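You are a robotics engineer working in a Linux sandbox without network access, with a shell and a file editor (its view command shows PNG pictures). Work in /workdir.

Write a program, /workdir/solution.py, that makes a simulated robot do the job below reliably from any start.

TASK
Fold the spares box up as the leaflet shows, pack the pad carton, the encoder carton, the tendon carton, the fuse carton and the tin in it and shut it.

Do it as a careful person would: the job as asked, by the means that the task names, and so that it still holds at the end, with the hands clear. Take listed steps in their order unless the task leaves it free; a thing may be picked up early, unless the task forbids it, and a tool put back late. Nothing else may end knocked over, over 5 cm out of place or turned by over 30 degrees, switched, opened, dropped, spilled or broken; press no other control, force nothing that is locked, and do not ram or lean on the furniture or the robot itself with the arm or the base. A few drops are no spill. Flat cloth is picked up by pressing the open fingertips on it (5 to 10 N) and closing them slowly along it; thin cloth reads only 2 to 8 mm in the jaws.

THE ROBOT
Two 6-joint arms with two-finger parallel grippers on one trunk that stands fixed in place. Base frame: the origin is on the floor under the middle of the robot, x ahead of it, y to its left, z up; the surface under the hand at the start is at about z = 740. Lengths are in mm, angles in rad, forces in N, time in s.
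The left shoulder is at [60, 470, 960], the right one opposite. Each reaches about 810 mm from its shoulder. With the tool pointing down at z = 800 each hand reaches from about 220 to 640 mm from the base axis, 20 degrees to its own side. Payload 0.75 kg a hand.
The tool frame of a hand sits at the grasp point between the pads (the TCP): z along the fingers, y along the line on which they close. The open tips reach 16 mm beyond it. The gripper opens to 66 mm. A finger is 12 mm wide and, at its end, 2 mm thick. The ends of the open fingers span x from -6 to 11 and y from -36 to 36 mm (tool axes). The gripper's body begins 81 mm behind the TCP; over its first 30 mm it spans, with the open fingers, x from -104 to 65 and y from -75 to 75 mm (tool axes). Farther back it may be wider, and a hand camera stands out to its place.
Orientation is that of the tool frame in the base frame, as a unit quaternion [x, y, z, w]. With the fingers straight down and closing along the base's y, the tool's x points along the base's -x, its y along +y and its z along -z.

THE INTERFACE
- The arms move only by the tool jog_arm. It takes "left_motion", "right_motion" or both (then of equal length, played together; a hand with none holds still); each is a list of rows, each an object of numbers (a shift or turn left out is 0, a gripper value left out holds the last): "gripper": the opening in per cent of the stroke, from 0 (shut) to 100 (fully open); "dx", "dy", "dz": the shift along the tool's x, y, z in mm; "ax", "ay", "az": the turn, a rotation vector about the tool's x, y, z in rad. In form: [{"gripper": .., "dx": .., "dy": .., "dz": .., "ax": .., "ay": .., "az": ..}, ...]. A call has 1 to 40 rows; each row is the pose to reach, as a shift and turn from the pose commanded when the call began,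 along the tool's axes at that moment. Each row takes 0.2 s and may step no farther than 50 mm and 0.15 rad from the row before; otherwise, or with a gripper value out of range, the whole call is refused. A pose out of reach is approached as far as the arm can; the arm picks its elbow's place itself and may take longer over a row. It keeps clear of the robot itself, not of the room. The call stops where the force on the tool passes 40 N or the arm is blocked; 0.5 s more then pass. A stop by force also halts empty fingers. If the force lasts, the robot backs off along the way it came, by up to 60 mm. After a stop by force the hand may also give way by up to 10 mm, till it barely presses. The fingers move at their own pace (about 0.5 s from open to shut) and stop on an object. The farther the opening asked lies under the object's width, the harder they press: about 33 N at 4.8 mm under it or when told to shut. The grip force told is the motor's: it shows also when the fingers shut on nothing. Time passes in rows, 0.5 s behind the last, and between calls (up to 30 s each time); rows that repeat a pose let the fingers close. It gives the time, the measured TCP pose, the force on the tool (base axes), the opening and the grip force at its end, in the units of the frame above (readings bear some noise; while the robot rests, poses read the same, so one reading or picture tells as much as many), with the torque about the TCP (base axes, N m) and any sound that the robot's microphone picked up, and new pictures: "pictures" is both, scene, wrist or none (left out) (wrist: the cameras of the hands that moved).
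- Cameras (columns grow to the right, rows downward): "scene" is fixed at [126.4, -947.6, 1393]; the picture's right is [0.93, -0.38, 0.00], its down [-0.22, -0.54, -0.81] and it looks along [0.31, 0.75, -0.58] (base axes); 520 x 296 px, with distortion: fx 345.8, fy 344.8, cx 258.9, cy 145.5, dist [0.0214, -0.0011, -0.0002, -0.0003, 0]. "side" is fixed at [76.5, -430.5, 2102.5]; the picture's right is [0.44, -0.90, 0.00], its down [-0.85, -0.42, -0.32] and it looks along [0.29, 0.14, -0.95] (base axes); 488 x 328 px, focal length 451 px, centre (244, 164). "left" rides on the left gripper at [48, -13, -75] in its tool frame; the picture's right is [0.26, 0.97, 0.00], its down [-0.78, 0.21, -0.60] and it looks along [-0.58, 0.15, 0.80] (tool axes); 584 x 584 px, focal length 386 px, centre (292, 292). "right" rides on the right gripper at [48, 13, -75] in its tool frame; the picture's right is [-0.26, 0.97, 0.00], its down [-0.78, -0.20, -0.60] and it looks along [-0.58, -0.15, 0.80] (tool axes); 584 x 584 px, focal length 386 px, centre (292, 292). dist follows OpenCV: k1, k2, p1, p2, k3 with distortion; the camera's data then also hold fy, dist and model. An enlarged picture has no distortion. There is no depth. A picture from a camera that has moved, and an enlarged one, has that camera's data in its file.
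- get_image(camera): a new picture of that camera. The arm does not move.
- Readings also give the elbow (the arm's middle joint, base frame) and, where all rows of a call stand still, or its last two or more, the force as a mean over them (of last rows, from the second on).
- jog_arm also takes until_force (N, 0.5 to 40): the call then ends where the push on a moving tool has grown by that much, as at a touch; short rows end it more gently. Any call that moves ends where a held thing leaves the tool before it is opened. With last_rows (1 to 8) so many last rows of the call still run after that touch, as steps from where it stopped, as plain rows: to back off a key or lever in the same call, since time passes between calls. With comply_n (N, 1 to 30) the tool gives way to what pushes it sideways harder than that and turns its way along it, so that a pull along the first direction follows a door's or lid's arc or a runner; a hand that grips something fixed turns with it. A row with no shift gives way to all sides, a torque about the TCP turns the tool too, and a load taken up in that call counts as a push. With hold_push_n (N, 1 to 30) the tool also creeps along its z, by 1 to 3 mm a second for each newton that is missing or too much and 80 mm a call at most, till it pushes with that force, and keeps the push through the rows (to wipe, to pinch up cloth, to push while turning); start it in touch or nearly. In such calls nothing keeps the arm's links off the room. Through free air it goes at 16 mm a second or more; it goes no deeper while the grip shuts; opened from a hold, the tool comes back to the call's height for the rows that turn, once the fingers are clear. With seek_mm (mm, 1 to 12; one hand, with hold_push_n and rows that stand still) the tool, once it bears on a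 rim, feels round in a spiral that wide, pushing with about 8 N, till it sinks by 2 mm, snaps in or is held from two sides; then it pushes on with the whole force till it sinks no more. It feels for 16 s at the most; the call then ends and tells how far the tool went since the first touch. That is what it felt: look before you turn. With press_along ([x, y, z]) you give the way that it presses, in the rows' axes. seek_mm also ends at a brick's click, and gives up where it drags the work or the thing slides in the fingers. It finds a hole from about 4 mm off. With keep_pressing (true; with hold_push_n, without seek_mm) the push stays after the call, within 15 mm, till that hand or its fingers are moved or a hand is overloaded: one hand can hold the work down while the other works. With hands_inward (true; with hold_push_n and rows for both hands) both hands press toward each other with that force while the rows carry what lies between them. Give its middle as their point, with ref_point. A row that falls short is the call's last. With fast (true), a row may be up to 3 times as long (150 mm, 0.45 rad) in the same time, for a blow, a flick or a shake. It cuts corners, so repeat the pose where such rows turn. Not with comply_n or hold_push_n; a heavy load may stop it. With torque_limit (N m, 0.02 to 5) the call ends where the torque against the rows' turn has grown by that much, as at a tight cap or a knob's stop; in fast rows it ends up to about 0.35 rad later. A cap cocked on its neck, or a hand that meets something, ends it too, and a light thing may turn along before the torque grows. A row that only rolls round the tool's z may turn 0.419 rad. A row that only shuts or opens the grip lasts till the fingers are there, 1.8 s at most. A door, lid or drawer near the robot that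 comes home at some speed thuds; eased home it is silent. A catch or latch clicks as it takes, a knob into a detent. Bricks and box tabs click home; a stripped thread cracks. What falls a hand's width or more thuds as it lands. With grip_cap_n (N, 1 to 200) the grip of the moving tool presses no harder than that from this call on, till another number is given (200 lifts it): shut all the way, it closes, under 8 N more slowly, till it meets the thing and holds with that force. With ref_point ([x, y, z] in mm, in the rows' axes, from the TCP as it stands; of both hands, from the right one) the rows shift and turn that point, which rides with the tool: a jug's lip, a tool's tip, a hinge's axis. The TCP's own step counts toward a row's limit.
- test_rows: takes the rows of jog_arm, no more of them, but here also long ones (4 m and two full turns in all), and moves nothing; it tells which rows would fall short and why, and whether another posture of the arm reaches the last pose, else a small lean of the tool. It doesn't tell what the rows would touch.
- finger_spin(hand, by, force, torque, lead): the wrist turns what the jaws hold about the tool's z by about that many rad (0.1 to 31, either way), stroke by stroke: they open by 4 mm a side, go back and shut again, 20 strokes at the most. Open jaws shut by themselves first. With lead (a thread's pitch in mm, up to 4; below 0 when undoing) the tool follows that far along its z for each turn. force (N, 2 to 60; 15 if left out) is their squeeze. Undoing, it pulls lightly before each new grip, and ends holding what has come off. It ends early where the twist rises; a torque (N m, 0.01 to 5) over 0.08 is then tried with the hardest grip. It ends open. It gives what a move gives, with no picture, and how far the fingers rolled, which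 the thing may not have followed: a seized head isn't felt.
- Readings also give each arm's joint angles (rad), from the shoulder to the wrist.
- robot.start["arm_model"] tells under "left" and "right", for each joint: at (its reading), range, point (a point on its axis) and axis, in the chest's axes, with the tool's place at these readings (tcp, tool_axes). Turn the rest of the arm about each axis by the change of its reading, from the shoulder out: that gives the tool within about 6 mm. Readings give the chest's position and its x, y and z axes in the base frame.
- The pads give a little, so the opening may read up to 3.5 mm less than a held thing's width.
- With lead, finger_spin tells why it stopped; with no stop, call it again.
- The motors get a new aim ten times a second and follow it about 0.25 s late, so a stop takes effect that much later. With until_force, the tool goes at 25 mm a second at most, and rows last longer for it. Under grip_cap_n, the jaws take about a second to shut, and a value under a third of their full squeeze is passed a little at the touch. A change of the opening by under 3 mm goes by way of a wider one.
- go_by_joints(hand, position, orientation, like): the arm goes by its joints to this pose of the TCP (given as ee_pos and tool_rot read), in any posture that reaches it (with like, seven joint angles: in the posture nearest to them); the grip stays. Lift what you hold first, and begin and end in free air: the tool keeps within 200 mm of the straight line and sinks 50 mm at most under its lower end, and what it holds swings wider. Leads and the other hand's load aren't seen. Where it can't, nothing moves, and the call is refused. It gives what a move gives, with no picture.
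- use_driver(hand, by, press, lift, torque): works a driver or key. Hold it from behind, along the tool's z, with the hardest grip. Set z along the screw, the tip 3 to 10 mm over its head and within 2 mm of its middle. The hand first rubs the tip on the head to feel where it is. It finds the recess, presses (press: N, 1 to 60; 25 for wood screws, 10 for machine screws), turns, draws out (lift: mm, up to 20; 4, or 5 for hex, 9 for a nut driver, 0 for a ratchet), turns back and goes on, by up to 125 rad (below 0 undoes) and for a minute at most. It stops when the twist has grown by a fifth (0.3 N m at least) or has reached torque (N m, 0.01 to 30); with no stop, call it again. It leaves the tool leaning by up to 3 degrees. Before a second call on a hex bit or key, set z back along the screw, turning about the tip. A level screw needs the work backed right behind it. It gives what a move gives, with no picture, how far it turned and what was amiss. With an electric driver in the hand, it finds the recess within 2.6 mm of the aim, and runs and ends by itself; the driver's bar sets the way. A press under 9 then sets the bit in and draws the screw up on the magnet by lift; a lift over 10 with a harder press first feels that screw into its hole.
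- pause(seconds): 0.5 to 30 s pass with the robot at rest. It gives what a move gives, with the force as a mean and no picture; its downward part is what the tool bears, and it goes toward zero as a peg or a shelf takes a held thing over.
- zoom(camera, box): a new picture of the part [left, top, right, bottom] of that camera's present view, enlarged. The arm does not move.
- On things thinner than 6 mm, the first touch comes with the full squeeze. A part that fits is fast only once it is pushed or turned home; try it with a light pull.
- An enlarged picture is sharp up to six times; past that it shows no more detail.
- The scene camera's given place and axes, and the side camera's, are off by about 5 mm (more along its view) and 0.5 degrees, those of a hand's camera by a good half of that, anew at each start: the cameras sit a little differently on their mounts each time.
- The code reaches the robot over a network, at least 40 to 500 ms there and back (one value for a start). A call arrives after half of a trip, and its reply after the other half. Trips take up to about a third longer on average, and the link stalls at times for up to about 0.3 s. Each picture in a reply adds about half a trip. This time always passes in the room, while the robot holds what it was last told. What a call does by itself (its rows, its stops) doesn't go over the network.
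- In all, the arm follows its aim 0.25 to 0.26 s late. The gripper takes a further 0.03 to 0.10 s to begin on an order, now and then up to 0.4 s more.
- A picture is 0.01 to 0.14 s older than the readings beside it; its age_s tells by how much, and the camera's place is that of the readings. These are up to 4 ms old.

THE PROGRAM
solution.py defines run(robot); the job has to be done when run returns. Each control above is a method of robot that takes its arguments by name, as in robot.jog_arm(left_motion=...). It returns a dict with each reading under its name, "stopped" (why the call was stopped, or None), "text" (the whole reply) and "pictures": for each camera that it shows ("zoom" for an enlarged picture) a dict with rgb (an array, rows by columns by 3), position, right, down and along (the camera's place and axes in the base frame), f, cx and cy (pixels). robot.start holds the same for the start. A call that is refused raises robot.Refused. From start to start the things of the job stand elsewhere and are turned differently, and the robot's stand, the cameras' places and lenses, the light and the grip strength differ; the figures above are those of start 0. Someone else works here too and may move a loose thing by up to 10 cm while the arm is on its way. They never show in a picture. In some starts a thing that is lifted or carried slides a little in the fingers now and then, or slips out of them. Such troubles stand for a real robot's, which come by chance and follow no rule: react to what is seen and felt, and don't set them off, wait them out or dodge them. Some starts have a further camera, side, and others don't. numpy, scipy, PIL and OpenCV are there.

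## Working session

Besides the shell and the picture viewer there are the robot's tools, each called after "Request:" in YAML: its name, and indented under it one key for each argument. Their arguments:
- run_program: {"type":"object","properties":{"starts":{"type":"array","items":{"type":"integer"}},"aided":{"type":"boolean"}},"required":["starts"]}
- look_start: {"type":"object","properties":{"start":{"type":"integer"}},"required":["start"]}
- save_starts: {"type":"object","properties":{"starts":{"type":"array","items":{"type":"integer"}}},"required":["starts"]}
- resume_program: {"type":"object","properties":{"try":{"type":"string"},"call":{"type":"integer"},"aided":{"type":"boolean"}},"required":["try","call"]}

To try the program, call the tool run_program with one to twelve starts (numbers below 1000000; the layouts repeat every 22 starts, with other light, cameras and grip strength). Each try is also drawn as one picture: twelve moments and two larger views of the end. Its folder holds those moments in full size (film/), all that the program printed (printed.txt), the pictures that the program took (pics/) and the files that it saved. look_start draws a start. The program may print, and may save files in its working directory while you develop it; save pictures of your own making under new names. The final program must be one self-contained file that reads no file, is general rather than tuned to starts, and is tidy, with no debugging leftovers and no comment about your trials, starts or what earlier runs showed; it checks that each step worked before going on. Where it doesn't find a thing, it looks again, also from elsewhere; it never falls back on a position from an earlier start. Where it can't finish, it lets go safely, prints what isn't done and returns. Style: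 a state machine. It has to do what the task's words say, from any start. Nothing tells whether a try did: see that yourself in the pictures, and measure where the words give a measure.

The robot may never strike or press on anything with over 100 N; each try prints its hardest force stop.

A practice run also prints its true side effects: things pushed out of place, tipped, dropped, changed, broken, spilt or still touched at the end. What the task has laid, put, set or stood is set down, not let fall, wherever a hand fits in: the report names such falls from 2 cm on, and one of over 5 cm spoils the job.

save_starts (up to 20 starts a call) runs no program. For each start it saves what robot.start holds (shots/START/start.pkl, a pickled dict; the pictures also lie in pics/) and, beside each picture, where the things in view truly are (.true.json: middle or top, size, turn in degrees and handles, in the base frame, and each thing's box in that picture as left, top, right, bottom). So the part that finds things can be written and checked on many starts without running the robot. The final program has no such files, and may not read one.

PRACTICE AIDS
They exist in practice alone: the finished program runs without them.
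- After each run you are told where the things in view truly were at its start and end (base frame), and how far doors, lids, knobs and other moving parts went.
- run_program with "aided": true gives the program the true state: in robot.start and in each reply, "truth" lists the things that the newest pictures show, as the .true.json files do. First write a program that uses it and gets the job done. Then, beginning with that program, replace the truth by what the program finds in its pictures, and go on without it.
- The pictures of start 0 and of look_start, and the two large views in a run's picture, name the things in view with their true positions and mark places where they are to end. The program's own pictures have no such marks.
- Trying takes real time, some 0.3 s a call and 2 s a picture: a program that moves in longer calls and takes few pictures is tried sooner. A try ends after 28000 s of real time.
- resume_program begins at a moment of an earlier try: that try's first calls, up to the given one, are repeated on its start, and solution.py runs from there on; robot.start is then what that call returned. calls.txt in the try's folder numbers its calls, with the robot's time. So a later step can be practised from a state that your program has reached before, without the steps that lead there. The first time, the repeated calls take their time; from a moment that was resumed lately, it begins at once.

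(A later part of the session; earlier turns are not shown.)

```bash
cd /workdir && cat src/b_arm.py src/c_box.py
```

```text
# ---------------------------------------------------------------- the arms

TIP = pose((3.6, 0, 16))                                   # the fingertips' middle, seen from the TCP
STROKE = 66.0                                              # the fingers' widest opening
JOINTS = [0, 1, 3, 4, 5, 6]                                # the readings that are real joints
PLAY = vec(3.0, 15.0, 9.5, 3.0, 4.5, 2.5) * 1e-3           # half of each joint's dead band, rad
SAG = vec(0, 2.3, 1.7, 0, 0, 0) * 1e-3                     # rad per N m of the arm's weight
STIFFNESS = vec(75, 220, 170, 60, 100, 10)                 # N m per rad
JOINT_STEP = vec(0.10, 0.08, 0.11, 0.13, 0.13, 0.25)       # rad per row in free travel
FORWARD = np.column_stack([-Z, Y, X])                      # the tool's axes with a straight wrist
BODY = np.array([[(-30, -75, -135), (30, 75, -97)], [(-108, -25, -140), (0, 25, -97)],
                 [(20, -35, -130), (70, 35, -80)], [(-40, -40, -260), (40, 40, -135)]], float)


def hand_blocks(opening, load=None):
    """Opposite corners of blocks that bound a hand, in its own frame: the body's first, then the rest."""
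    blocks = list(BODY)
    for near, far in ((0, 8), (8, 20), (20, 34), (34, 52), (52, 97)):
        half, thickness = min(6 + 0.18 * (near + far), 33), min(2 + 0.225 * (near + far), 30)
        blocks += [[(-half, y, -far), (half, y + thickness, -near)] for y in (opening / 2, -opening / 2 - thickness)]
    return np.array(blocks + ([] if load is None else [[load.min(axis=0), load.max(axis=0)]]))


def block_points(blocks, count):
    """A lattice of points in each block, `count` along each edge."""
    shares = np.array(list(itertools.product(np.linspace(0, 1, count), repeat=3)))
    return (blocks[:, :1] + shares * np.diff(blocks, axis=1)).reshape(-1, 3)


def gap(hand, blocks, obstacles):
    """The distance between a hand's blocks and the nearest of the obstacles' points, up to 60."""
    local = (obstacles - hand[:3, 3]) @ hand[:3, :3]
    local = local[np.all((local > blocks[:, 0].min(axis=0) - 60) & (local < blocks[:, 1].max(axis=0) + 60), axis=1)]
    outside = np.maximum(blocks[:, 0] - local[:, None], local[:, None] - blocks[:, 1])
    return (np.linalg.norm(np.maximum(outside, 0), axis=2) + np.minimum(outside.max(axis=2), 0)).min(initial=60)


def clearance(hand, blocks, obstacles):
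    """The same, with the table and the robot's trunk as further obstacles."""
    corners = carry(hand, block_points(blocks, 2))
    return min(gap(hand, blocks, obstacles), corners[:, 2].min() - TABLE, off_trunk(corners) + 12)


def off_trunk(points):
    """How far the points are from the space that the robot keeps free round its trunk."""
    return (points[:, ::2] - (178, 855)).max(axis=1).min()


HULL = block_points(hand_blocks(STROKE), 3)


class Arm:
    """One arm's kinematics, and what it was last told.

    Joint vectors are true angles: the motors' readings plus `zero`, which is found from pictures.
    """

    def __init__(self, start, name):
        model = start["arm_model"][name]
        points = np.array(model["point"]) + start["chest position"]
        self.name = name
        self.sign = model["axis"][0][2]
        self.limits = np.array(model["range"])[JOINTS]
        self.shoulder = points[1]
        upper = points[3] - points[1]
        self.upper = np.linalg.norm(upper)
        self.fore = np.linalg.norm(points[5] - points[3])
        self.hand = np.linalg.norm(np.add(model["tcp"], start["chest position"]) - points[5])
        heading = rot(Z * self.sign * model["at"][0]) @ X
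        self.crank = np.arctan2(upper @ heading, upper[2]) - model["at"][1]
        self.zero = np.zeros(6)
        self.bias = np.zeros(6)         # lag that sag and dead band leave unexplained
        self.drive = np.zeros(6)        # the side of its dead band on which each joint is driven
        self.effort = np.zeros(6)       # how far each joint is commanded beyond its goal, to push
        self.told = None                # the TCP pose that the robot takes as commanded
        self.opening = STROKE
        self.busy = False               # whether it holds the box while the other hand works
        self.load = None                # points of the thing that it carries, in the hand's frame
        self.read(start)
        self.goal = self.joints

    def read(self, reply):
        self.tcp = pose(reply[self.name + "_ee_pos"],
                        Rotation.from_quat(reply[self.name + "_tool_rot"]).as_matrix())
        self.motors = np.array(reply[self.name + "_joint angles"])[JOINTS]
        self.width = reply[self.name + "_grip_width"]
        self.force = np.linalg.norm(reply[self.name + "_contact_force"])
        for _ in range(2):              # the pose is read more finely than the angles
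            tip, axes, points = self.chain(self.motors)
            wanted = self.tcp @ TIP
            jacobian = np.vstack([np.cross(axes, tip[:3, 3] - points).T / 0.1, axes.T / 0.001])
            miss = np.r_[(wanted - tip)[:3, 3] / 0.1, rotvec(wanted[:3, :3] @ tip[:3, :3].T) / 0.001]
            self.motors += np.linalg.solve(jacobian.T @ jacobian + np.eye(6) / 0.001 ** 2, jacobian.T @ miss)

    @property
    def joints(self):
        return self.motors + self.zero

    @property
    def pose(self):
        return self.fk(self.joints)

    @property
    def aimed(self):
        return self.fk(self.goal)

    def chain(self, q):
        """The hand's pose, and each joint's axis and a point on it."""
        base = rot(Z * self.sign * q[0])
        elbow = self.shoulder + base @ rot(Y * (q[1] + self.crank)) @ Z * self.upper
        fore = base @ rot(Y * (q[1] + q[2] - np.pi / 2))
        wrist = elbow + fore[:, 0] * self.fore
        bent = fore @ rot(X * self.sign * q[3]) @ rot(Y * q[4])
        tip = pose(wrist + bent[:, 0] * self.hand, bent @ rot(X * self.sign * q[5]) @ FORWARD) @ TIP
        axes = np.array([Z * self.sign, base[:, 1], base[:, 1], fore[:, 0] * self.sign,
                         bent[:, 1], bent[:, 0] * self.sign])
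        return tip, axes, np.array([self.shoulder, self.shoulder, elbow, wrist, wrist, wrist])

    def fk(self, q):
        return self.chain(q)[0]

    def ik(self, tip, margin=0.03):
        """The joints for a hand pose, elbow up and wrist bent down; None where it is out of reach."""
        reach = carry(tip, -TIP[:3, 3] - Z * self.hand) - self.shoulder
        span = np.linalg.norm(reach)
        if not 150 < span < self.upper + self.fore - 4:
            return None
        heading = np.arctan2(reach[1], reach[0])
        lift = np.arccos((self.upper ** 2 + span ** 2 - self.fore ** 2) / (2 * self.upper * span))
        bend = np.arccos((span ** 2 - self.upper ** 2 - self.fore ** 2) / (2 * self.upper * self.fore))
        q1 = np.arccos(reach[2] / span) - lift - self.crank
        q2 = bend + self.crank
        m = (rot(Z * heading) @ rot(Y * (q1 + q2 - np.pi / 2))).T @ tip[:3, :3] @ FORWARD.T
        q = vec(self.sign * heading, q1, q2, self.sign * np.arctan2(m[1, 0], -m[2, 0]),
                np.arccos(np.clip(m[0, 0], -1, 1)), self.sign * np.arctan2(m[0, 1], m[0, 2]))
        motors = q - self.zero
        margin = margin * vec(1, 0.25, 1, 1, 1, 1)
        inside = (motors > self.limits[:, 0] + margin).all() and (motors < self.limits[:, 1] - margin).all()
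        return q if inside and q[4] > 0.2 else None

    def solve(self, tip):
        q = self.ik(tip, margin=0.0)
        if q is None:
            raise Trouble(f"the {self.name} hand can't reach {np.round(tip[:3, 3])}")
        return q

    def sag(self, q):
        """How far the arm's weight turns each joint from its command."""
        tip, axes, points = self.chain(q)
        shoulder, elbow, wrist = points[1:4]
        outer = 0.73 * (0.3 * elbow + 0.7 * wrist) + 0.72 * (0.55 * wrist + 0.45 * tip[:3, 3])
        inner = 0.8 * (0.28 * shoulder + 0.72 * elbow)
        lever = np.cross(axes[1], Z) * 9.81e-3
        return SAG * vec(0, (inner + outer - 2.25 * shoulder) @ lever, (outer - 1.45 * elbow) @ lever, 0, 0, 0)

    def command(self, q):
        """The TCP pose to command so that the joints come to rest at q."""
        drive = np.clip(self.drive + self.effort / PLAY * 6, -1, 1)
        return self.fk(q - self.zero - self.sag(q) - self.bias + PLAY * drive + self.effort) @ pose(-TIP[:3, 3])

    def pushing(self, q, force, point=None):
        """The effort with which the hand, at the joints q, exerts the force at the point or its tips."""
        tip, axes, pivots = self.chain(q)
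        return np.cross(axes, (tip[:3, 3] if point is None else point) - pivots) @ force * 1e-3 / STIFFNESS

    def resisting(self, shift):
        """The force that would make the hand give way by this shift."""
        tip, axes, pivots = self.chain(self.goal)
        levers = np.cross(axes, tip[:3, 3] - pivots)
        return np.linalg.solve(levers.T @ (levers * 1e-3 / STIFFNESS[:, None]), shift)

    def strain(self, poses):
        """How awkward it is to pass through these poses; infinite if it can't be done."""
        joints = []
        for tip in poses:
            joints.append(self.ik(tip, margin=0.1))
            if (joints[-1] is None or joints[-1][4] < 0.28 or np.abs(joints[-1] - joints[-2:][0]).max() > 2
                    or off_trunk(carry(tip, HULL)) < 6):
                return np.inf
        q = np.array(joints)
        span = np.abs(self.upper + self.fore * np.exp(1j * (q[:, 2] - self.crank)))
        return np.max((np.maximum(span - 520, 0) / 35) ** 2 + (np.maximum(330 - span, 0) / 25) ** 2
                      + (np.maximum(0.5 - q[:, 4], 0) / 0.2) ** 2 + (q[:, 5] / 2.4) ** 6)

    def line(self, poses, speed, spin):
        """Joint vectors, one a row, that lead from the last goal straight through the poses."""
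        out, here, q = [], self.aimed, self.goal
        for there in poses:
            length, angle = apart(here, there)
            count = max(1, int(np.ceil(max(length / speed, angle / spin) * 5 - 1e-6)))
            for i in range(1, count + 1):
                following = self.solve(blend(here, there, i / count))
                if np.abs(following - q).max() > 1.0:
                    raise Trouble(f"the {self.name} wrist would have to flip")
                out += self.sweep(q, following)
                q = following
            here = there
        return out

    @staticmethod
    def sweep(start, end):
        """Joint vectors, one a row, that lead evenly from start to end."""
        count = max(1, int(np.ceil(np.abs((end - start) / JOINT_STEP).max())))
        return list(start + np.outer(np.arange(1, count + 1) / count, end - start))


class Hands:
    """Moves the arms, making up for their joints' sag and dead band."""

    def __init__(self, robot):
        self.robot = robot
        self.left, self.right = Arm(robot.start, "left"), Arm(robot.start, "right")
        self.clicks = 0

    def other(self, arm):
        return self.left if arm is self.right else self.right

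    def call(self, control, **arguments):
        try:
            reply = getattr(self.robot, control)(**arguments)
        except self.robot.Refused as refusal:
            raise Trouble(f"{control} was refused: {refusal}") from None
        for arm in (self.left, self.right):
            if arm.name + "_ee_pos" in reply:
                arm.read(reply)
        self.clicks += sum(line.count("click") for line in reply["text"].splitlines() if line.startswith("heard"))
        return reply

    def anchor(self, arm):
        """Makes the commanded pose known, by commanding the pose that the arm is in."""
        arm.goal, arm.drive, arm.effort = arm.joints, np.zeros(6), np.zeros(6)
        arm.told = arm.command(arm.goal)
        try:
            if self.call("go_by_joints", hand=arm.name, position=arm.told[:3, 3].tolist(),
                         orientation=Rotation.from_matrix(arm.told[:3, :3]).as_quat().tolist())["stopped"]:
                arm.told = arm.tcp
        except Trouble:
            arm.told = arm.tcp

    def play(self, arm, track, free=True, **options):
        """Plays (joints, opening, effort), one a row; `free` tells that the hand touches nothing."""
        if arm.told is None:
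            self.anchor(arm)
        pending, last = [], arm.joints if free else arm.goal
        for q, opening, arm.effort in track:
            arm.drive = np.clip(arm.drive + (q - last) / 0.002, -1, 1)
            pending.append((arm.command(q), opening))
            last = q
        arm.goal, arm.opening, _ = track[-1]
        while pending:
            rows, here = [], arm.told
            for there, opening in pending:
                parts = int(np.divide(apart(here, there), (48, 0.145)).max()) + 1
                rows += [(blend(here, there, k / parts), opening) for k in range(1, parts + 1)]
                here = there
            origin, arm.told, pending = np.linalg.inv(arm.told), rows[:40][-1][0], rows[40:]
            motion = [self.row(origin @ there, opening) for there, opening in rows[:40]]
            reply = self.call("jog_arm", **{arm.name + "_motion": motion}, **options)
            fault = reply["stopped"] or "out of reach" * ("out of reach" in reply["text"])
            if "held thing" in fault and arm.load is None:          # card slides between the fingers as it folds
                row = re.search(r"row (\d+)", fault)
                pending = rows[(int(row[1]) if row else len(motion)) - 1:]
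                self.reanchor(self.other(arm))
                if self.other(arm).busy:
                    self.grip(self.other(arm), self.other(arm).opening)
                self.reanchor(arm)
            elif fault:
                for each in (self.left, self.right):                # a stop resets the commands of both
                    each.told, each.goal = None, each.joints
                raise Trouble(fault)

    def reanchor(self, arm):
        """Anchors an arm after a stop, keeping its plan."""
        planned = arm.goal, arm.drive, arm.effort
        self.anchor(arm)
        arm.goal, arm.drive, arm.effort = planned

    @staticmethod
    def row(step, opening):
        values = [*step[:3, 3], *rotvec(step[:3, :3]), np.clip(100 * opening / STROKE, 0, 100)]
        return dict(zip(("dx", "dy", "dz", "ax", "ay", "az", "gripper"), map(float, values)))

    def move(self, arm, poses, opening=None, speed=120.0, spin=0.6, free=True, **options):
        """Leads a hand straight through the poses, at `speed` mm and `spin` rad a second at most."""
        opening = arm.opening if opening is None else opening
        self.play(arm, [(q, opening, np.zeros(6)) for q in arm.line(poses, speed, spin)], free, **options)

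    def follow(self, arm, steps, **options):
        """Leads a hand, in touch with its work, through (pose, opening[, force[, point]]), one a row."""
        track = []
        for there, opening, *push in steps:
            q = arm.solve(there)
            track.append((q, opening, arm.pushing(q, *push) if push else np.zeros(6)))
        self.play(arm, track, False, **options)

    def steer(self, arm, steps, most, force=np.zeros(3), **options):
        """Leads a hand through (pose, opening), pushing with what it takes, up to `most` N; gives that force."""
        for i in range(0, len(steps), 2):
            self.follow(arm, [(there, opening, force) for there, opening in steps[i:i + 2]], **options)
            miss = (arm.aimed - arm.pose)[:3, 3]
            if np.linalg.norm(miss) > 16:
                raise Trouble(f"something holds the {arm.name} hand off its path")
            force = force + 0.6 * arm.resisting(miss)
            force = force * most / max(np.linalg.norm(force), most)
        return force

    def settle(self, arm, within=1.5):
        """In free air, corrects the hand until it is that near its goal."""
        for _ in range(3):
            miss = arm.joints - arm.goal
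            if apart(arm.pose, arm.aimed)[0] < within and np.abs(miss).max() < 0.012:
                break
            arm.bias += 0.5 * np.clip(miss, -0.012, 0.012) * (np.abs(arm.drive) > 0.9)
            self.play(arm, [(arm.goal, arm.opening, arm.effort)])

    def grip(self, arm, opening, **options):
        self.play(arm, [(arm.goal, opening, arm.effort)] * 2, False, **options)

    def lift(self, arm, height, **options):
        self.move(arm, [shifted(arm.aimed, Z * height)], **options)
# ---------------------------------------------------------------- the box's shape

CARD = 2.5                      # thickness


def both_halves(half):
    return half + [(-x, y) for x, y in half[::-1]]


def make_panels():
    """name: (parent, a point of the crease, the way out from it, outline), as the blank lies flat."""
    panels = {
        "floor": (None, (0, 0), Y, both_halves([(81.4, 86.6), (81.4, -86.7)])),
        "front": ("floor", (0, 86.6), Y, both_halves([(83, 137.6), (83, 86.6)])),
        "rim": ("front", (0, 137.6), Y, both_halves([(78.8, 144.4), (78.8, 137.6)])),
        "inner": ("rim", (0, 144.4), Y, both_halves([(27, 193.5), (28.5, 196.6), (61.5, 196.6), (63, 193.5),
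                                                     (76, 193.5), (78.8, 144.4)])),
        "back": ("floor", (0, -86.7), -Y, both_halves([(81.5, -86.7), (81.5, -137.5)])),
        "lid": ("back", (0, -137.5), -Y, both_halves([(77.5, -137.5), (77.5, -301.3)])),
        "flap": ("lid", (0, -301.3), -Y, both_halves([(72.3, -301.3), (60.5, -344.3)])),
    }
    side = [(81.4, 84.1), (132.5, 84.1), (132.5, -84.1), (81.4, -84.1)]
    ear = [(84.8, 142.4), (120.8, 142.4), (130.8, 122.7), (130.8, 83.2), (84.8, 83.2)]
    wing = [(77.5, -144.3), (86, -146.3), (94, -151.5), (103, -161), (111.5, -174.5), (120.2, -191.7),
            (120.2, -278), (77.5, -294.3)]
    for s in (1, -1):
        panels["side", s] = ("floor", (81.4 * s, 0), X * s, [(x * s, y) for x, y in side])
        for e in (1, -1):
            panels["ear", s, e] = (("side", s), (0, 83.2 * e), Y * e, [(x * s, y * e) for x, y in ear])
        panels["wing", s] = ("lid", (76.4 * s, 0), X * s, [(x * s, y) for x, y in wing])
    return {name: (parent, vec(*point, CARD / 2), way, np.array([(x, y, CARD / 2) for x, y in outline]))
            for name, (parent, point, way, outline) in panels.items()}


PANELS = make_panels()
CREASES = list(PANELS)[1:]
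SIDES = [("side", -1), ("side", 1)]
WINGS = [("wing", -1), ("wing", 1)]
EARS = [("ear", 1, -1), ("ear", -1, -1), ("ear", 1, 1), ("ear", -1, 1)]
TRAY = {"front": 89.5, "rim": 78, "inner": 102, ("side", -1): 88.8, ("side", 1): 88.8,
        ("ear", -1, 1): 89.6, ("ear", 1, 1): 89.6}      # the creases' angles when the tabs are home


def edge_samples(step=4.0):
    """Points along all the panels' outlines, the outward direction at each, and its panel's number."""
    points, outward, panels = [], [], []
    for number, (_, _, _, outline) in enumerate(PANELS.values()):
        for a, b in zip(outline, np.roll(outline, -1, axis=0)):
            length = np.linalg.norm(b - a)
            normal = np.cross(b - a, Z) / length
            for s in np.linspace(2.5, length - 2.5, max(2, int(length / step))) if length >= 8 else ():
                points.append(a + (b - a) * s / length)
                outward.append(normal * np.sign(normal @ (a - outline.mean(axis=0))))
                panels.append(number)
    return np.array(points), np.array(outward), np.array(panels)


def surface_samples(step=18):
    """Points spread over all the panels, and each one's panel's number."""
    points, panels = list(EDGES[0][::2]), list(EDGES[2][::2])
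    for number, (_, _, _, outline) in enumerate(PANELS.values()):
        low, high = outline.min(axis=0) + step, outline.max(axis=0) - step / 2
        for x, y in itertools.product(np.arange(low[0], high[0], step), np.arange(low[1], high[1], step)):
            points.append((x, y, CARD / 2))
            panels.append(number)
    return np.array(points), np.array(panels)


def lineage(name):
    """The creases between a panel and the floor."""
    return [] if name == "floor" else [name] + lineage(PANELS[name][0])


EDGES = edge_samples()
SURFACE = surface_samples()
CARRIES = np.array([[crease in lineage(name) for name in PANELS] for crease in CREASES])
HINGES = {name: np.cross(PANELS[name][2], Z) for name in CREASES}


def folded(angles, floor=np.eye(4)):
    """Where each panel is carried when the creases are at these angles (degrees; flat if left out)."""
    frames = {"floor": floor}
    for name in CREASES:
        parent, point = PANELS[name][:2]
        frames[name] = frames[parent] @ turn(HINGES[name], np.radians(angles.get(name, 0.0)), point)
    return frames


def breadth(name):
    """How far a panel reaches from its crease, tabs aside."""
    _, point, way, outline = PANELS[name]
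    return ((outline - point) @ way).max() - 3.1 * (name == "inner")


def crease_frame(name, station=0.0):
    """A frame on the table under a crease of the flat blank, with y pointing out from it."""
    _, point, way, _ = PANELS[name]
    return pose(point * (1, 1, 0) + np.abs(HINGES[name]) * station, np.column_stack([HINGES[name], way, Z]))
```

```bash
cd /workdir && cat src/i_job.py src/z_dev.py; cat tools/s.sh; cat b
```

```text
# ---------------------------------------------------------------- the job

class GiveUp(Exception):
    """A step has failed too often."""


class Job(Carrying):
    """The state machine. Each state checks whether its step is done and, if not, works on it; it gives the next state."""

    STEPS = {
        "get_ready": "finding the blank and the things", "fold_sides": "the side walls", "fold_ears": "the ears",
        "fold_front": "the front wall", "fold_lid_flaps": "the lid's wings and flap", "fold_back": "the back wall",
        "pack": "the packing", "shut": "shutting the lid",
    }

    def __init__(self, robot):
        super().__init__(robot)
        self.state = "get_ready"
        self.tries = collections.Counter()

    def run(self):
        lost = False
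        try:
            while self.state:
                try:
                    if lost:
                        self.recover()
                    lost = False
                    self.state = getattr(self, self.state)()
                except Trouble as trouble:
                    print(f"Trouble with {self.STEPS[self.state]}: {trouble}.")
                    self.attempt(self.state, 10)
                    lost = True
            print("The box is folded, packed and shut.")
        except GiveUp:
            steps = list(self.STEPS.values())[list(self.STEPS).index(self.state):]
            print("Not done: " + "; ".join(steps) + ".")
        try:
            self.withdraw()
        except Trouble as trouble:
            print(f"The hands could not be drawn clear: {trouble}.")

    def attempt(self, step, limit):
        self.tries[step] += 1
        if self.tries[step] > limit:
            raise GiveUp

    def withdraw(self):
        """Sets down what a hand carries, lets go of the card, and takes both hands up and away."""
        for arm in (self.left, self.right):
            if arm.told is None:
                self.anchor(arm)
            if arm.load is not None:
                height = carry(arm.pose, arm.load)[:, 2].min() - TABLE
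                with contextlib.suppress(Trouble):
                    self.move(arm, [shifted(arm.pose, -Z * height)], speed=30, free=False, until_force=12)
                arm.load = None
            if clearance(arm.pose, hand_blocks(arm.width), self.obstacles(arm)) < 30:
                here = arm.pose
                self.follow(arm, [(here, min(STROKE, arm.width + 35 * (arm.width > 0.7)))] * 3, grip_cap_n=200)
                for way in (Z * 40 - here[:3, 2] * 85, -here[:3, 2] * 80, Z * 50):
                    if arm.ik(shifted(here, way)) is not None:
                        self.move(arm, [shifted(here, way)], speed=70)
                        break
            arm.busy = False
        for arm in (self.left, self.right):
            self.rest(arm, margin=40)

    def recover(self):
        self.withdraw()
        if self.state != "get_ready":
            self.survey()

    # ---- where the box is worked on

    def station(self, work):
        """The place at which the arms reach all they need to, and the fingers find the table beside the blank."""
        least, front = {"near side": (385, 152), "tray": (360, 100), "lid": (374, 142)}[work]
        return vec(max(least, self.table.front + front), min(-42, self.table.end - 228), 0)

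    def misplaced(self, station):
        off = self.tracker.place - station
        return not (-12 < off[0] < 20 and -22 < off[1] < 16 and abs(off[2]) < 0.16)

    def zone(self, station):
        """The cells that the blank and the fingers beside it need, here, at the stations and on the way."""
        boxes = [blend(self.tracker.box, on_table(station), share) for share in np.linspace(0, 1, 9)]
        stations = [on_table(self.station(work)) for work in ("tray", "lid")]
        apron = [carry(box, [(-30, 190, 0), (30, 190, 0), (20, 228, 0), (-20, 228, 0)]) for box in stations]
        return self.table.footprint(boxes + stations) | self.table.paint(apron)

    def find_items(self):
        for item in self.items:
            if item.place is None:
                self.attempt(("search", item.name), 6)
                self.release()
                self.search(item)

    def clear_table(self, station):
        """Sets aside one thing that is in the way; tells whether there was one."""
        self.find_items()
        zone = self.zone(station)
        near = cv2.dilate(zone, kernel(5))
        blocking = [item for item in self.items if not item.packed and near[self.table.cells(item.points())].any()]
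        for item in sorted(blocking, key=lambda item: (self.grasps(item) + [(np.inf,)])[0][0]):
            for margin in (13, 9):
                plan = self.park_plan(item, cv2.dilate(zone, kernel(margin)))
                if plan:
                    self.attempt(("park", item.name), 8)
                    self.release()
                    self.transfer(*plan[1:], False)
                    return True
        return False

    def bring(self, station):
        """Does one move toward having the box at the station; tells whether one was needed."""
        if self.clear_table(station):
            return True
        if not self.misplaced(station) or self.tries[self.state, "slide"] > 3:
            return False
        self.tries[self.state, "slide"] += 1
        self.release()
        self.inspect(self.slide(station))
        return True

    def release(self):
        for arm in (self.left, self.right):
            self.unhold(arm)

    def crease(self, name, least, stand, overfold=None):
        """Does one move toward a panel resting at `least` degrees; tells whether one was needed."""
        angle = self.angle(name)
        if angle >= least - 2.5 * self.tries[name, "over"]:
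            return False
        self.attempt(name, 10)
        if angle < 30:
            arm = self.tip_up([name])
        elif angle < 57 or not overfold:
            arm = self.stand(name, stand)
        else:
            arm = self.overfold(name, overfold)
            self.tries[name, "over"] += 1
        self.inspect(arm)
        return True

    # ---- the states

    def get_ready(self):
        views = self.calibrate()
        for item in self.items:
            self.spot(item, views)
        return "fold_sides"

    def fold_sides(self):
        station = self.station("near side" if self.angle(("side", -1)) < 40 else "tray")
        if max(map(self.angle, SIDES)) < 40:
            if self.clear_table(station):
                return self.state
            if max(map(self.angle, SIDES)) > 5:
                self.crease(max(SIDES, key=self.angle), 40, 135)
            else:
                self.attempt("first side", 6)
                self.inspect(self.tip_up(SIDES))
            return self.state
        if self.bring(station) or any(self.crease(side, 81, 135, 148) for side in SIDES):
            return self.state
        return "fold_ears"

    def fold_ears(self):
        ears = [ear for ear in EARS if self.angle(ear) < 78 - 4 * self.tries[ear]]
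        if not ears:
            self.unhold(self.right)
            return "fold_front"
        if self.bring(self.station("tray")):
            return self.state
        arm, helper = (self.left, self.right) if ears[0][2] > 0 else (self.right, self.left)
        self.unhold(arm)
        if not helper.busy:
            self.hold(helper, -122 * ears[0][2], 20, 7)
        self.attempt(ears[0], 4)
        self.fold_ear(arm, ears[0])
        self.inspect(arm)
        return self.state

    def fold_front(self):
        if self.angle("front") > 85 and self.angle("rim") + self.angle("inner") > 168:
            return "fold_lid_flaps"
        if self.bring(self.station("tray")):
            return self.state
        if self.angle("front") < 20 and self.angle("inner") < 17:
            self.attempt("inner", 6)
            self.tip_up(["inner"], [self.left])
        else:
            self.attempt("front", 7)
            if not self.right.busy:
                self.hold(self.right, -38, 16, 8)
            if self.angle("front") < 20:
                self.lift_front()
            else:
                self.roll_front()
        self.inspect(self.left)
        return self.state

    def fold_lid_flaps(self):
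        if (self.bring(self.station("lid")) or any(self.crease(wing, 87, 120, 162) for wing in WINGS)
                or self.crease("flap", 50, 105)):
            return self.state
        return "fold_back"

    def fold_back(self):
        if self.elevation() > 14:
            return "pack"
        if not self.bring(self.station("lid")):
            self.attempt("back", 4)
            self.raise_back()
            self.inspect(self.right)
        return self.state

    def pack(self):
        waiting = [item for item in self.items if not item.packed]
        if not waiting:
            return "shut" if self.check_contents() else self.state
        self.find_items()
        zone = cv2.dilate(self.zone(self.tracker.place), kernel(7))
        for into_box, item in itertools.product((True, False), waiting):
            plan = self.pack_plan(item) if into_box else self.park_plan(item, zone)
            if plan:
                self.attempt(("pack", item.name), 8)
                self.transfer(*plan[1:], into_box)
                return self.state
        for item in waiting:
            item.place = None
        raise Trouble("no hand can take " + " or ".join("the " + item.name for item in waiting))

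    def check_contents(self):
        """Looks into the box; tells whether all the things lie in it."""
        arm = self.left
        self.make_way(arm)
        self.tracker.loosen(6)
        steep = [q for q in self.viewpoints(arm, [self.tracker.box[:3, 3]], 60, (230, 300))
                 if np.linalg.norm((arm.fk(q) @ self.cameras[arm.name].mount - self.tracker.box)[:2, 3]) < 75]
        self.vantage(arm, steep, 0.2)
        view = self.look(arm)
        for item in self.items:
            item.place, quality = item.find(view, self.tracker.place[:2], 70, 2)
            if quality < 0.4:
                item.place, item.packed = None, False
        return all(item.packed for item in self.items)

    def shut(self):
        lid, held = self.angle("back") + self.angle("lid"), self.right.busy
        if not held and lid > 177 - 1.5 * self.tries["press"]:
            return None
        if lid > 165 and (not held or self.angle("flap") > 66):
            self.attempt("press", 4)
            self.press_lid()
            self.survey()
            return self.state
        if held:
            self.attempt("tuck", 6)
            self.tuck_flap()
        elif self.elevation() < 12:
            return "fold_back"
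        else:
            self.attempt("lift", 5)
            self.lift_lid()
        self.inspect(self.left)
        return self.state


def run(robot):
    Job(robot).run()
# ---------------------------------------------------------------- DEV ONLY
import pickle, base64, zlib, traceback, time as _time
np.set_printoptions(suppress=True, linewidth=250, precision=1)
STOP_AT = None; VERBOSE = (); SNAP = None
TN={('side',1):'left side',('side',-1):'right side','inner':'inner wall','rim':'wall top','front':'front wall','back':'back wall','lid':'lid','flap':'lid flap',('wing',1):'left lid wing',('wing',-1):'right lid wing',
    ('ear',1,1):'left front ear',('ear',-1,1):'right front ear',('ear',1,-1):'left back ear',('ear',-1,-1):'right back ear'}
def short(c): return c if isinstance(c,str) else c[0][0]+''.join('+' if k>0 else '-' for k in c[1:])
def say(*a):
    with open('say.txt', 'a') as f: print(*a, file=f)

class Spy:
    def __init__(s, robot, n0=0):
        s._r = robot; s.start = robot.start; s.Refused = robot.Refused; s.n = n0; s.log = []; s.truth = {}; s.fresh = {}; s.t = 0; s.job = None; s.last = {}
        s.note(robot.start)
    def note(s, r):
        s.fresh = {t['name'].replace('spares box ', ''): t for t in r.get('truth') or []}
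        s.truth.update(s.fresh); s.t = r.get('time_s', s.t); s.last.update({k: v for k, v in r.items() if k not in ('pictures', 'truth')})
    def __getattr__(s, name):
        f = getattr(s._r, name)
        def g(**kw):
            r = f(**kw); s.n += 1; s.note(r)
            if r.get('stopped'): say('  STOP', s.n, r['stopped'][:90], [r.get(a + '_contact_force') for a in ('left', 'right')])
            for l in r['text'].split('\n'):
                if l.startswith('heard') or 'out of reach' in l: say('  ', s.n, l[:200])
            return r
        return g

class DevJob(Job):
    op = ''
    def truebox(g):
        b = g.robot.truth.get('spares box'); return vec(b['centre'][0], b['centre'][1], wrap(np.radians(b['yaw'] + 180))) if b else None
    def true_angles(g):
        return {c: g.robot.fresh[n]['now'] for c, n in TN.items() if 'now' in g.robot.fresh.get(n, {})}
    def status(g):
        T = g.true_angles(); A = g.tracker.angles; S = dict(zip(CREASES, np.degrees(g.tracker.spread[3:17]))); tb = g.truebox()
        s = ' '.join(f"{short(c)}={A[c]:.0f}" + (f"~{S[c]:.0f}" if S[c] > 2.5 else '') + (f"({T[c]:.0f})" if c in T and abs(T[c] - A[c]) > 1.5 else '') for c in CREASES if abs(A[c]) > 2.5 or abs(T.get(c, 0)) > 2.5)
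        tilt = g.robot.fresh.get('spares box', {}).get('tilt')
        return f"box {g.tracker.place * (1, 1, 57.3)}" + (f" err {(g.tracker.place - tb) * (1, 1, 57.3)}" if tb is not None else '') + (f' TILT {tilt}' if tilt and tilt > 1 else '') + ' ' + s
    def fit(g, views, search=True):
        before = g.tracker.x.copy(), g.tracker.cov.astype(np.float32); ok = super().fit(views, search); mis = [g.tracker.mismatch(v) for v in views]
        g.robot.log.append(dict(n=g.robot.n, views=[(v.camera, v.n, getattr(v, 'motors', None)) for v in views], search=search, before=before, after=g.tracker.x.copy(), mis=mis, truth=g.true_angles(), box=g.truebox(), op=g.op))
        say(f"   {g.robot.n} look {''.join(v.camera[0] for v in views)} mis={mis}", g.status()); return ok
    def view(g, arm=None, picture=None):
        v = super().view(arm, picture); v.n = 0 if picture else g.robot.n; return v
    def sight(g, arm, item):
        off = super().sight(arm, item); t = g.robot.truth.get(item.name)
        say(f"   {g.robot.n} sight {item.name} {item.place * (1, 1, 57.3)} q {item.q:.2f} off {off:.0f}", '' if not t else f"err {item.place[:2] - t['centre'][:2]} {(np.degrees(item.place[2]) - t['yaw'] + 90) % 180 - 90:.0f}"); return off
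    def check_contents(g):
        ok = super().check_contents(); B = np.linalg.inv(g.tracker.box)
        say('   contents', *[f"{i.name[:3]} {i.q:.2f} {carry(B, (*i.place[:2], 0))[:2] if i.packed else ''}" for i in g.items]); return ok
    def spot(g, item, views):
        ok = super().spot(item, views); t = g.robot.truth.get(item.name); say(f"   spot {item.name[:3]} {item.q:.2f}", item.place[:2] if ok else '', t['centre'][:2] if t else ''); return ok
    def tell(g, arm, tag=''):
        B = np.linalg.inv(g.tracker.box); p = B @ arm.pose; a = B @ arm.aimed; r = g.robot.last; b = g.robot.fresh.get('spares box', {})
        say(f"     {g.robot.n} {arm.name[0]} {tag} {f'[other w={g.other(arm).width} g={r.get(g.other(arm).name + "_grasp_force")}]' if g.other(arm).busy and g.other(arm).width > 1 else ''} at {p[:3, 3]} d {(p - a)[:3, 3]} w={arm.width}/{arm.opening:.0f} g={r.get(arm.name + '_grasp_force')} |", ' '.join(f'{short(c)}={v:.1f}' if c in ('front', 'rim', 'inner') else f'{short(c)}={v:.0f}' for c, v in g.true_angles().items() if abs(v) > 2.5), b.get('centre', ''), b.get('tilt', ''))
    def play(g, arm, track, free=True, **options):
        try: super().play(arm, track, free, **options)
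        finally:
            if g.op in VERBOSE or 'all' in VERBOSE: g.tell(arm, 'free' if free else '')
    def follow(g, arm, steps, **options):
        if g.op in VERBOSE and len(steps[-1]) > 2 and len(steps) < 3: say('        F', np.linalg.inv(g.tracker.box)[:3, :3] @ steps[-1][2])
        super().follow(arm, steps, **options)
    def easiest(g, plans):
        c = super().easiest(plans); s = c[0] if isinstance(c, tuple) else c
        if isinstance(s, Stance): say(f"     stance {s.arm.name[0]} {short(s.crease)} {s.station} {s.roll:.0f}", c[1] if isinstance(c, tuple) else '')
        elif g.op in VERBOSE: say('     way', c)
        return c
    def snap(g):
        d = {k: v for k, v in g.__dict__.items() if k not in ('robot', 'cameras', 'left', 'right', 'tracker', 'table', 'items')}
        items = [{k: v for k, v in i.__dict__.items() if k in ('place', 'base', 'packed', 'refuted')} for i in g.items]
        pickle.dump(dict(n=g.robot.n, own=d, items=items, start=g.robot.start0, **{k: getattr(g, k).__dict__ for k in ('left', 'right', 'tracker', 'table')}), open(f'snap_{g.robot.n:03d}_{g.state}.pkl', 'wb'))
        pickle.dump(g.robot.log, open('log.pkl', 'wb'))

_find = Item.find
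def _f(s, *a, **k):
    p, s.q = _find(s, *a, **k); return p, s.q
Item.find = _f
def _state(name):
    def f(g):
        g.snap()
        if STOP_AT and STOP_AT(g): raise SystemExit
        return getattr(Job, name)(g)
    return f
def _op(name):
    def f(g, *a, **k):
        say(f"{g.robot.n} t={g.robot.t:.0f} {g.state} {name}", *[x.name if hasattr(x, 'name') else f'{x.arm.name[0]} {x.item.name} lean {x.cost * 15:.0f}' if isinstance(x, Grasp) else x for x in a if not callable(x)])
        old, g.op = g.op, name
        try: return getattr(Job, name)(g, *a, **k)
        except Trouble as e: say('  TROUBLE', g.robot.n, name, e); raise
        finally: g.op = old
    return f
for _n in Job.STEPS: setattr(DevJob, _n, _state(_n))
for _n in 'calibrate survey withdraw search transfer hold tip_up stand overfold slide fold_ear lift_front roll_front raise_back lift_lid tuck_flap press_lid'.split(): setattr(DevJob, _n, _op(_n))

def experiment(g): g.run()

def run(robot):
    st = pickle.loads(zlib.decompress(base64.b64decode(SNAP))) if SNAP else None
    spy = Spy(robot, st['n'] if st else 0); now = spy.start
    if st: spy.start = st['start']
    spy.start0 = {k: v for k, v in spy.start.items() if k not in ('truth', 'text')}
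    spy.start0['pictures'] = {k: dict(p, rgb=np.zeros((584, 584, 3), np.uint8) if k in ('left', 'right') else None) for k, p in spy.start['pictures'].items()}
    if not st: open('start0.z', 'wb').write(zlib.compress(pickle.dumps(spy.start0)))
    spy.start0['pictures'] = {k: dict(p, rgb=None) for k, p in spy.start0['pictures'].items()}
    if st: spy.start = dict(spy.start, pictures={k: dict(p, rgb=np.zeros((584, 584, 3), np.uint8)) for k, p in spy.start['pictures'].items()})
    g = DevJob(spy)
    if st:
        g.__dict__.update(st['own'])
        for k in ('left', 'right', 'tracker', 'table'): getattr(g, k).__dict__.update(st[k])
        for i, d in zip(g.items, st['items']): i.__dict__.update(d)
    t0 = _time.time()
    try: experiment(g)
    except SystemExit: pass
    except Exception: say('\n'.join(l for l in traceback.format_exc().split('\n') if '~~' not in l and '^^' not in l)[-900:])
    finally:
        g.snap(); say('END', g.robot.n, g.state, f't={g.robot.t:.0f} real={_time.time() - t0:.0f} cpu={_time.process_time():.0f}', g.status())
#!/bin/bash
# s.sh RUN START [from-call] [to-call]
awk -v a=${3:-0} -v b=${4:-99999} '{ n=($1 ~ /^[0-9]+$/)?$1:(($2 ~ /^[0-9]+$/)?$2:n); if (n>=a && n<=b) print }' /workdir/runs/$1*_start$2/say.txt | grep -v "sight.* q 0.[6-9][0-9] off [0-9] " | sed -E 's/  */ /g; s/mis=\[0\] //; s/fold_//; s/\[ /[/g; s/ \]/]/g; s/ e[+-][+-]=(8[4-9]|90)(~[0-9])?(\((8[4-9]|90)\))?//g; s/, 74[12].0\] 0$/]/; s/\.0\b//g' | cut -c1-${W:-190}
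#!/bin/bash
# ./b ex/p.py [run call]
cd /workdir
if [ -n "$2" ]; then ./build.py $1 $(ls runs/$2*/snap_$(printf %03d $3)_*.pkl | head -1); else ./build.py $1; fi
```

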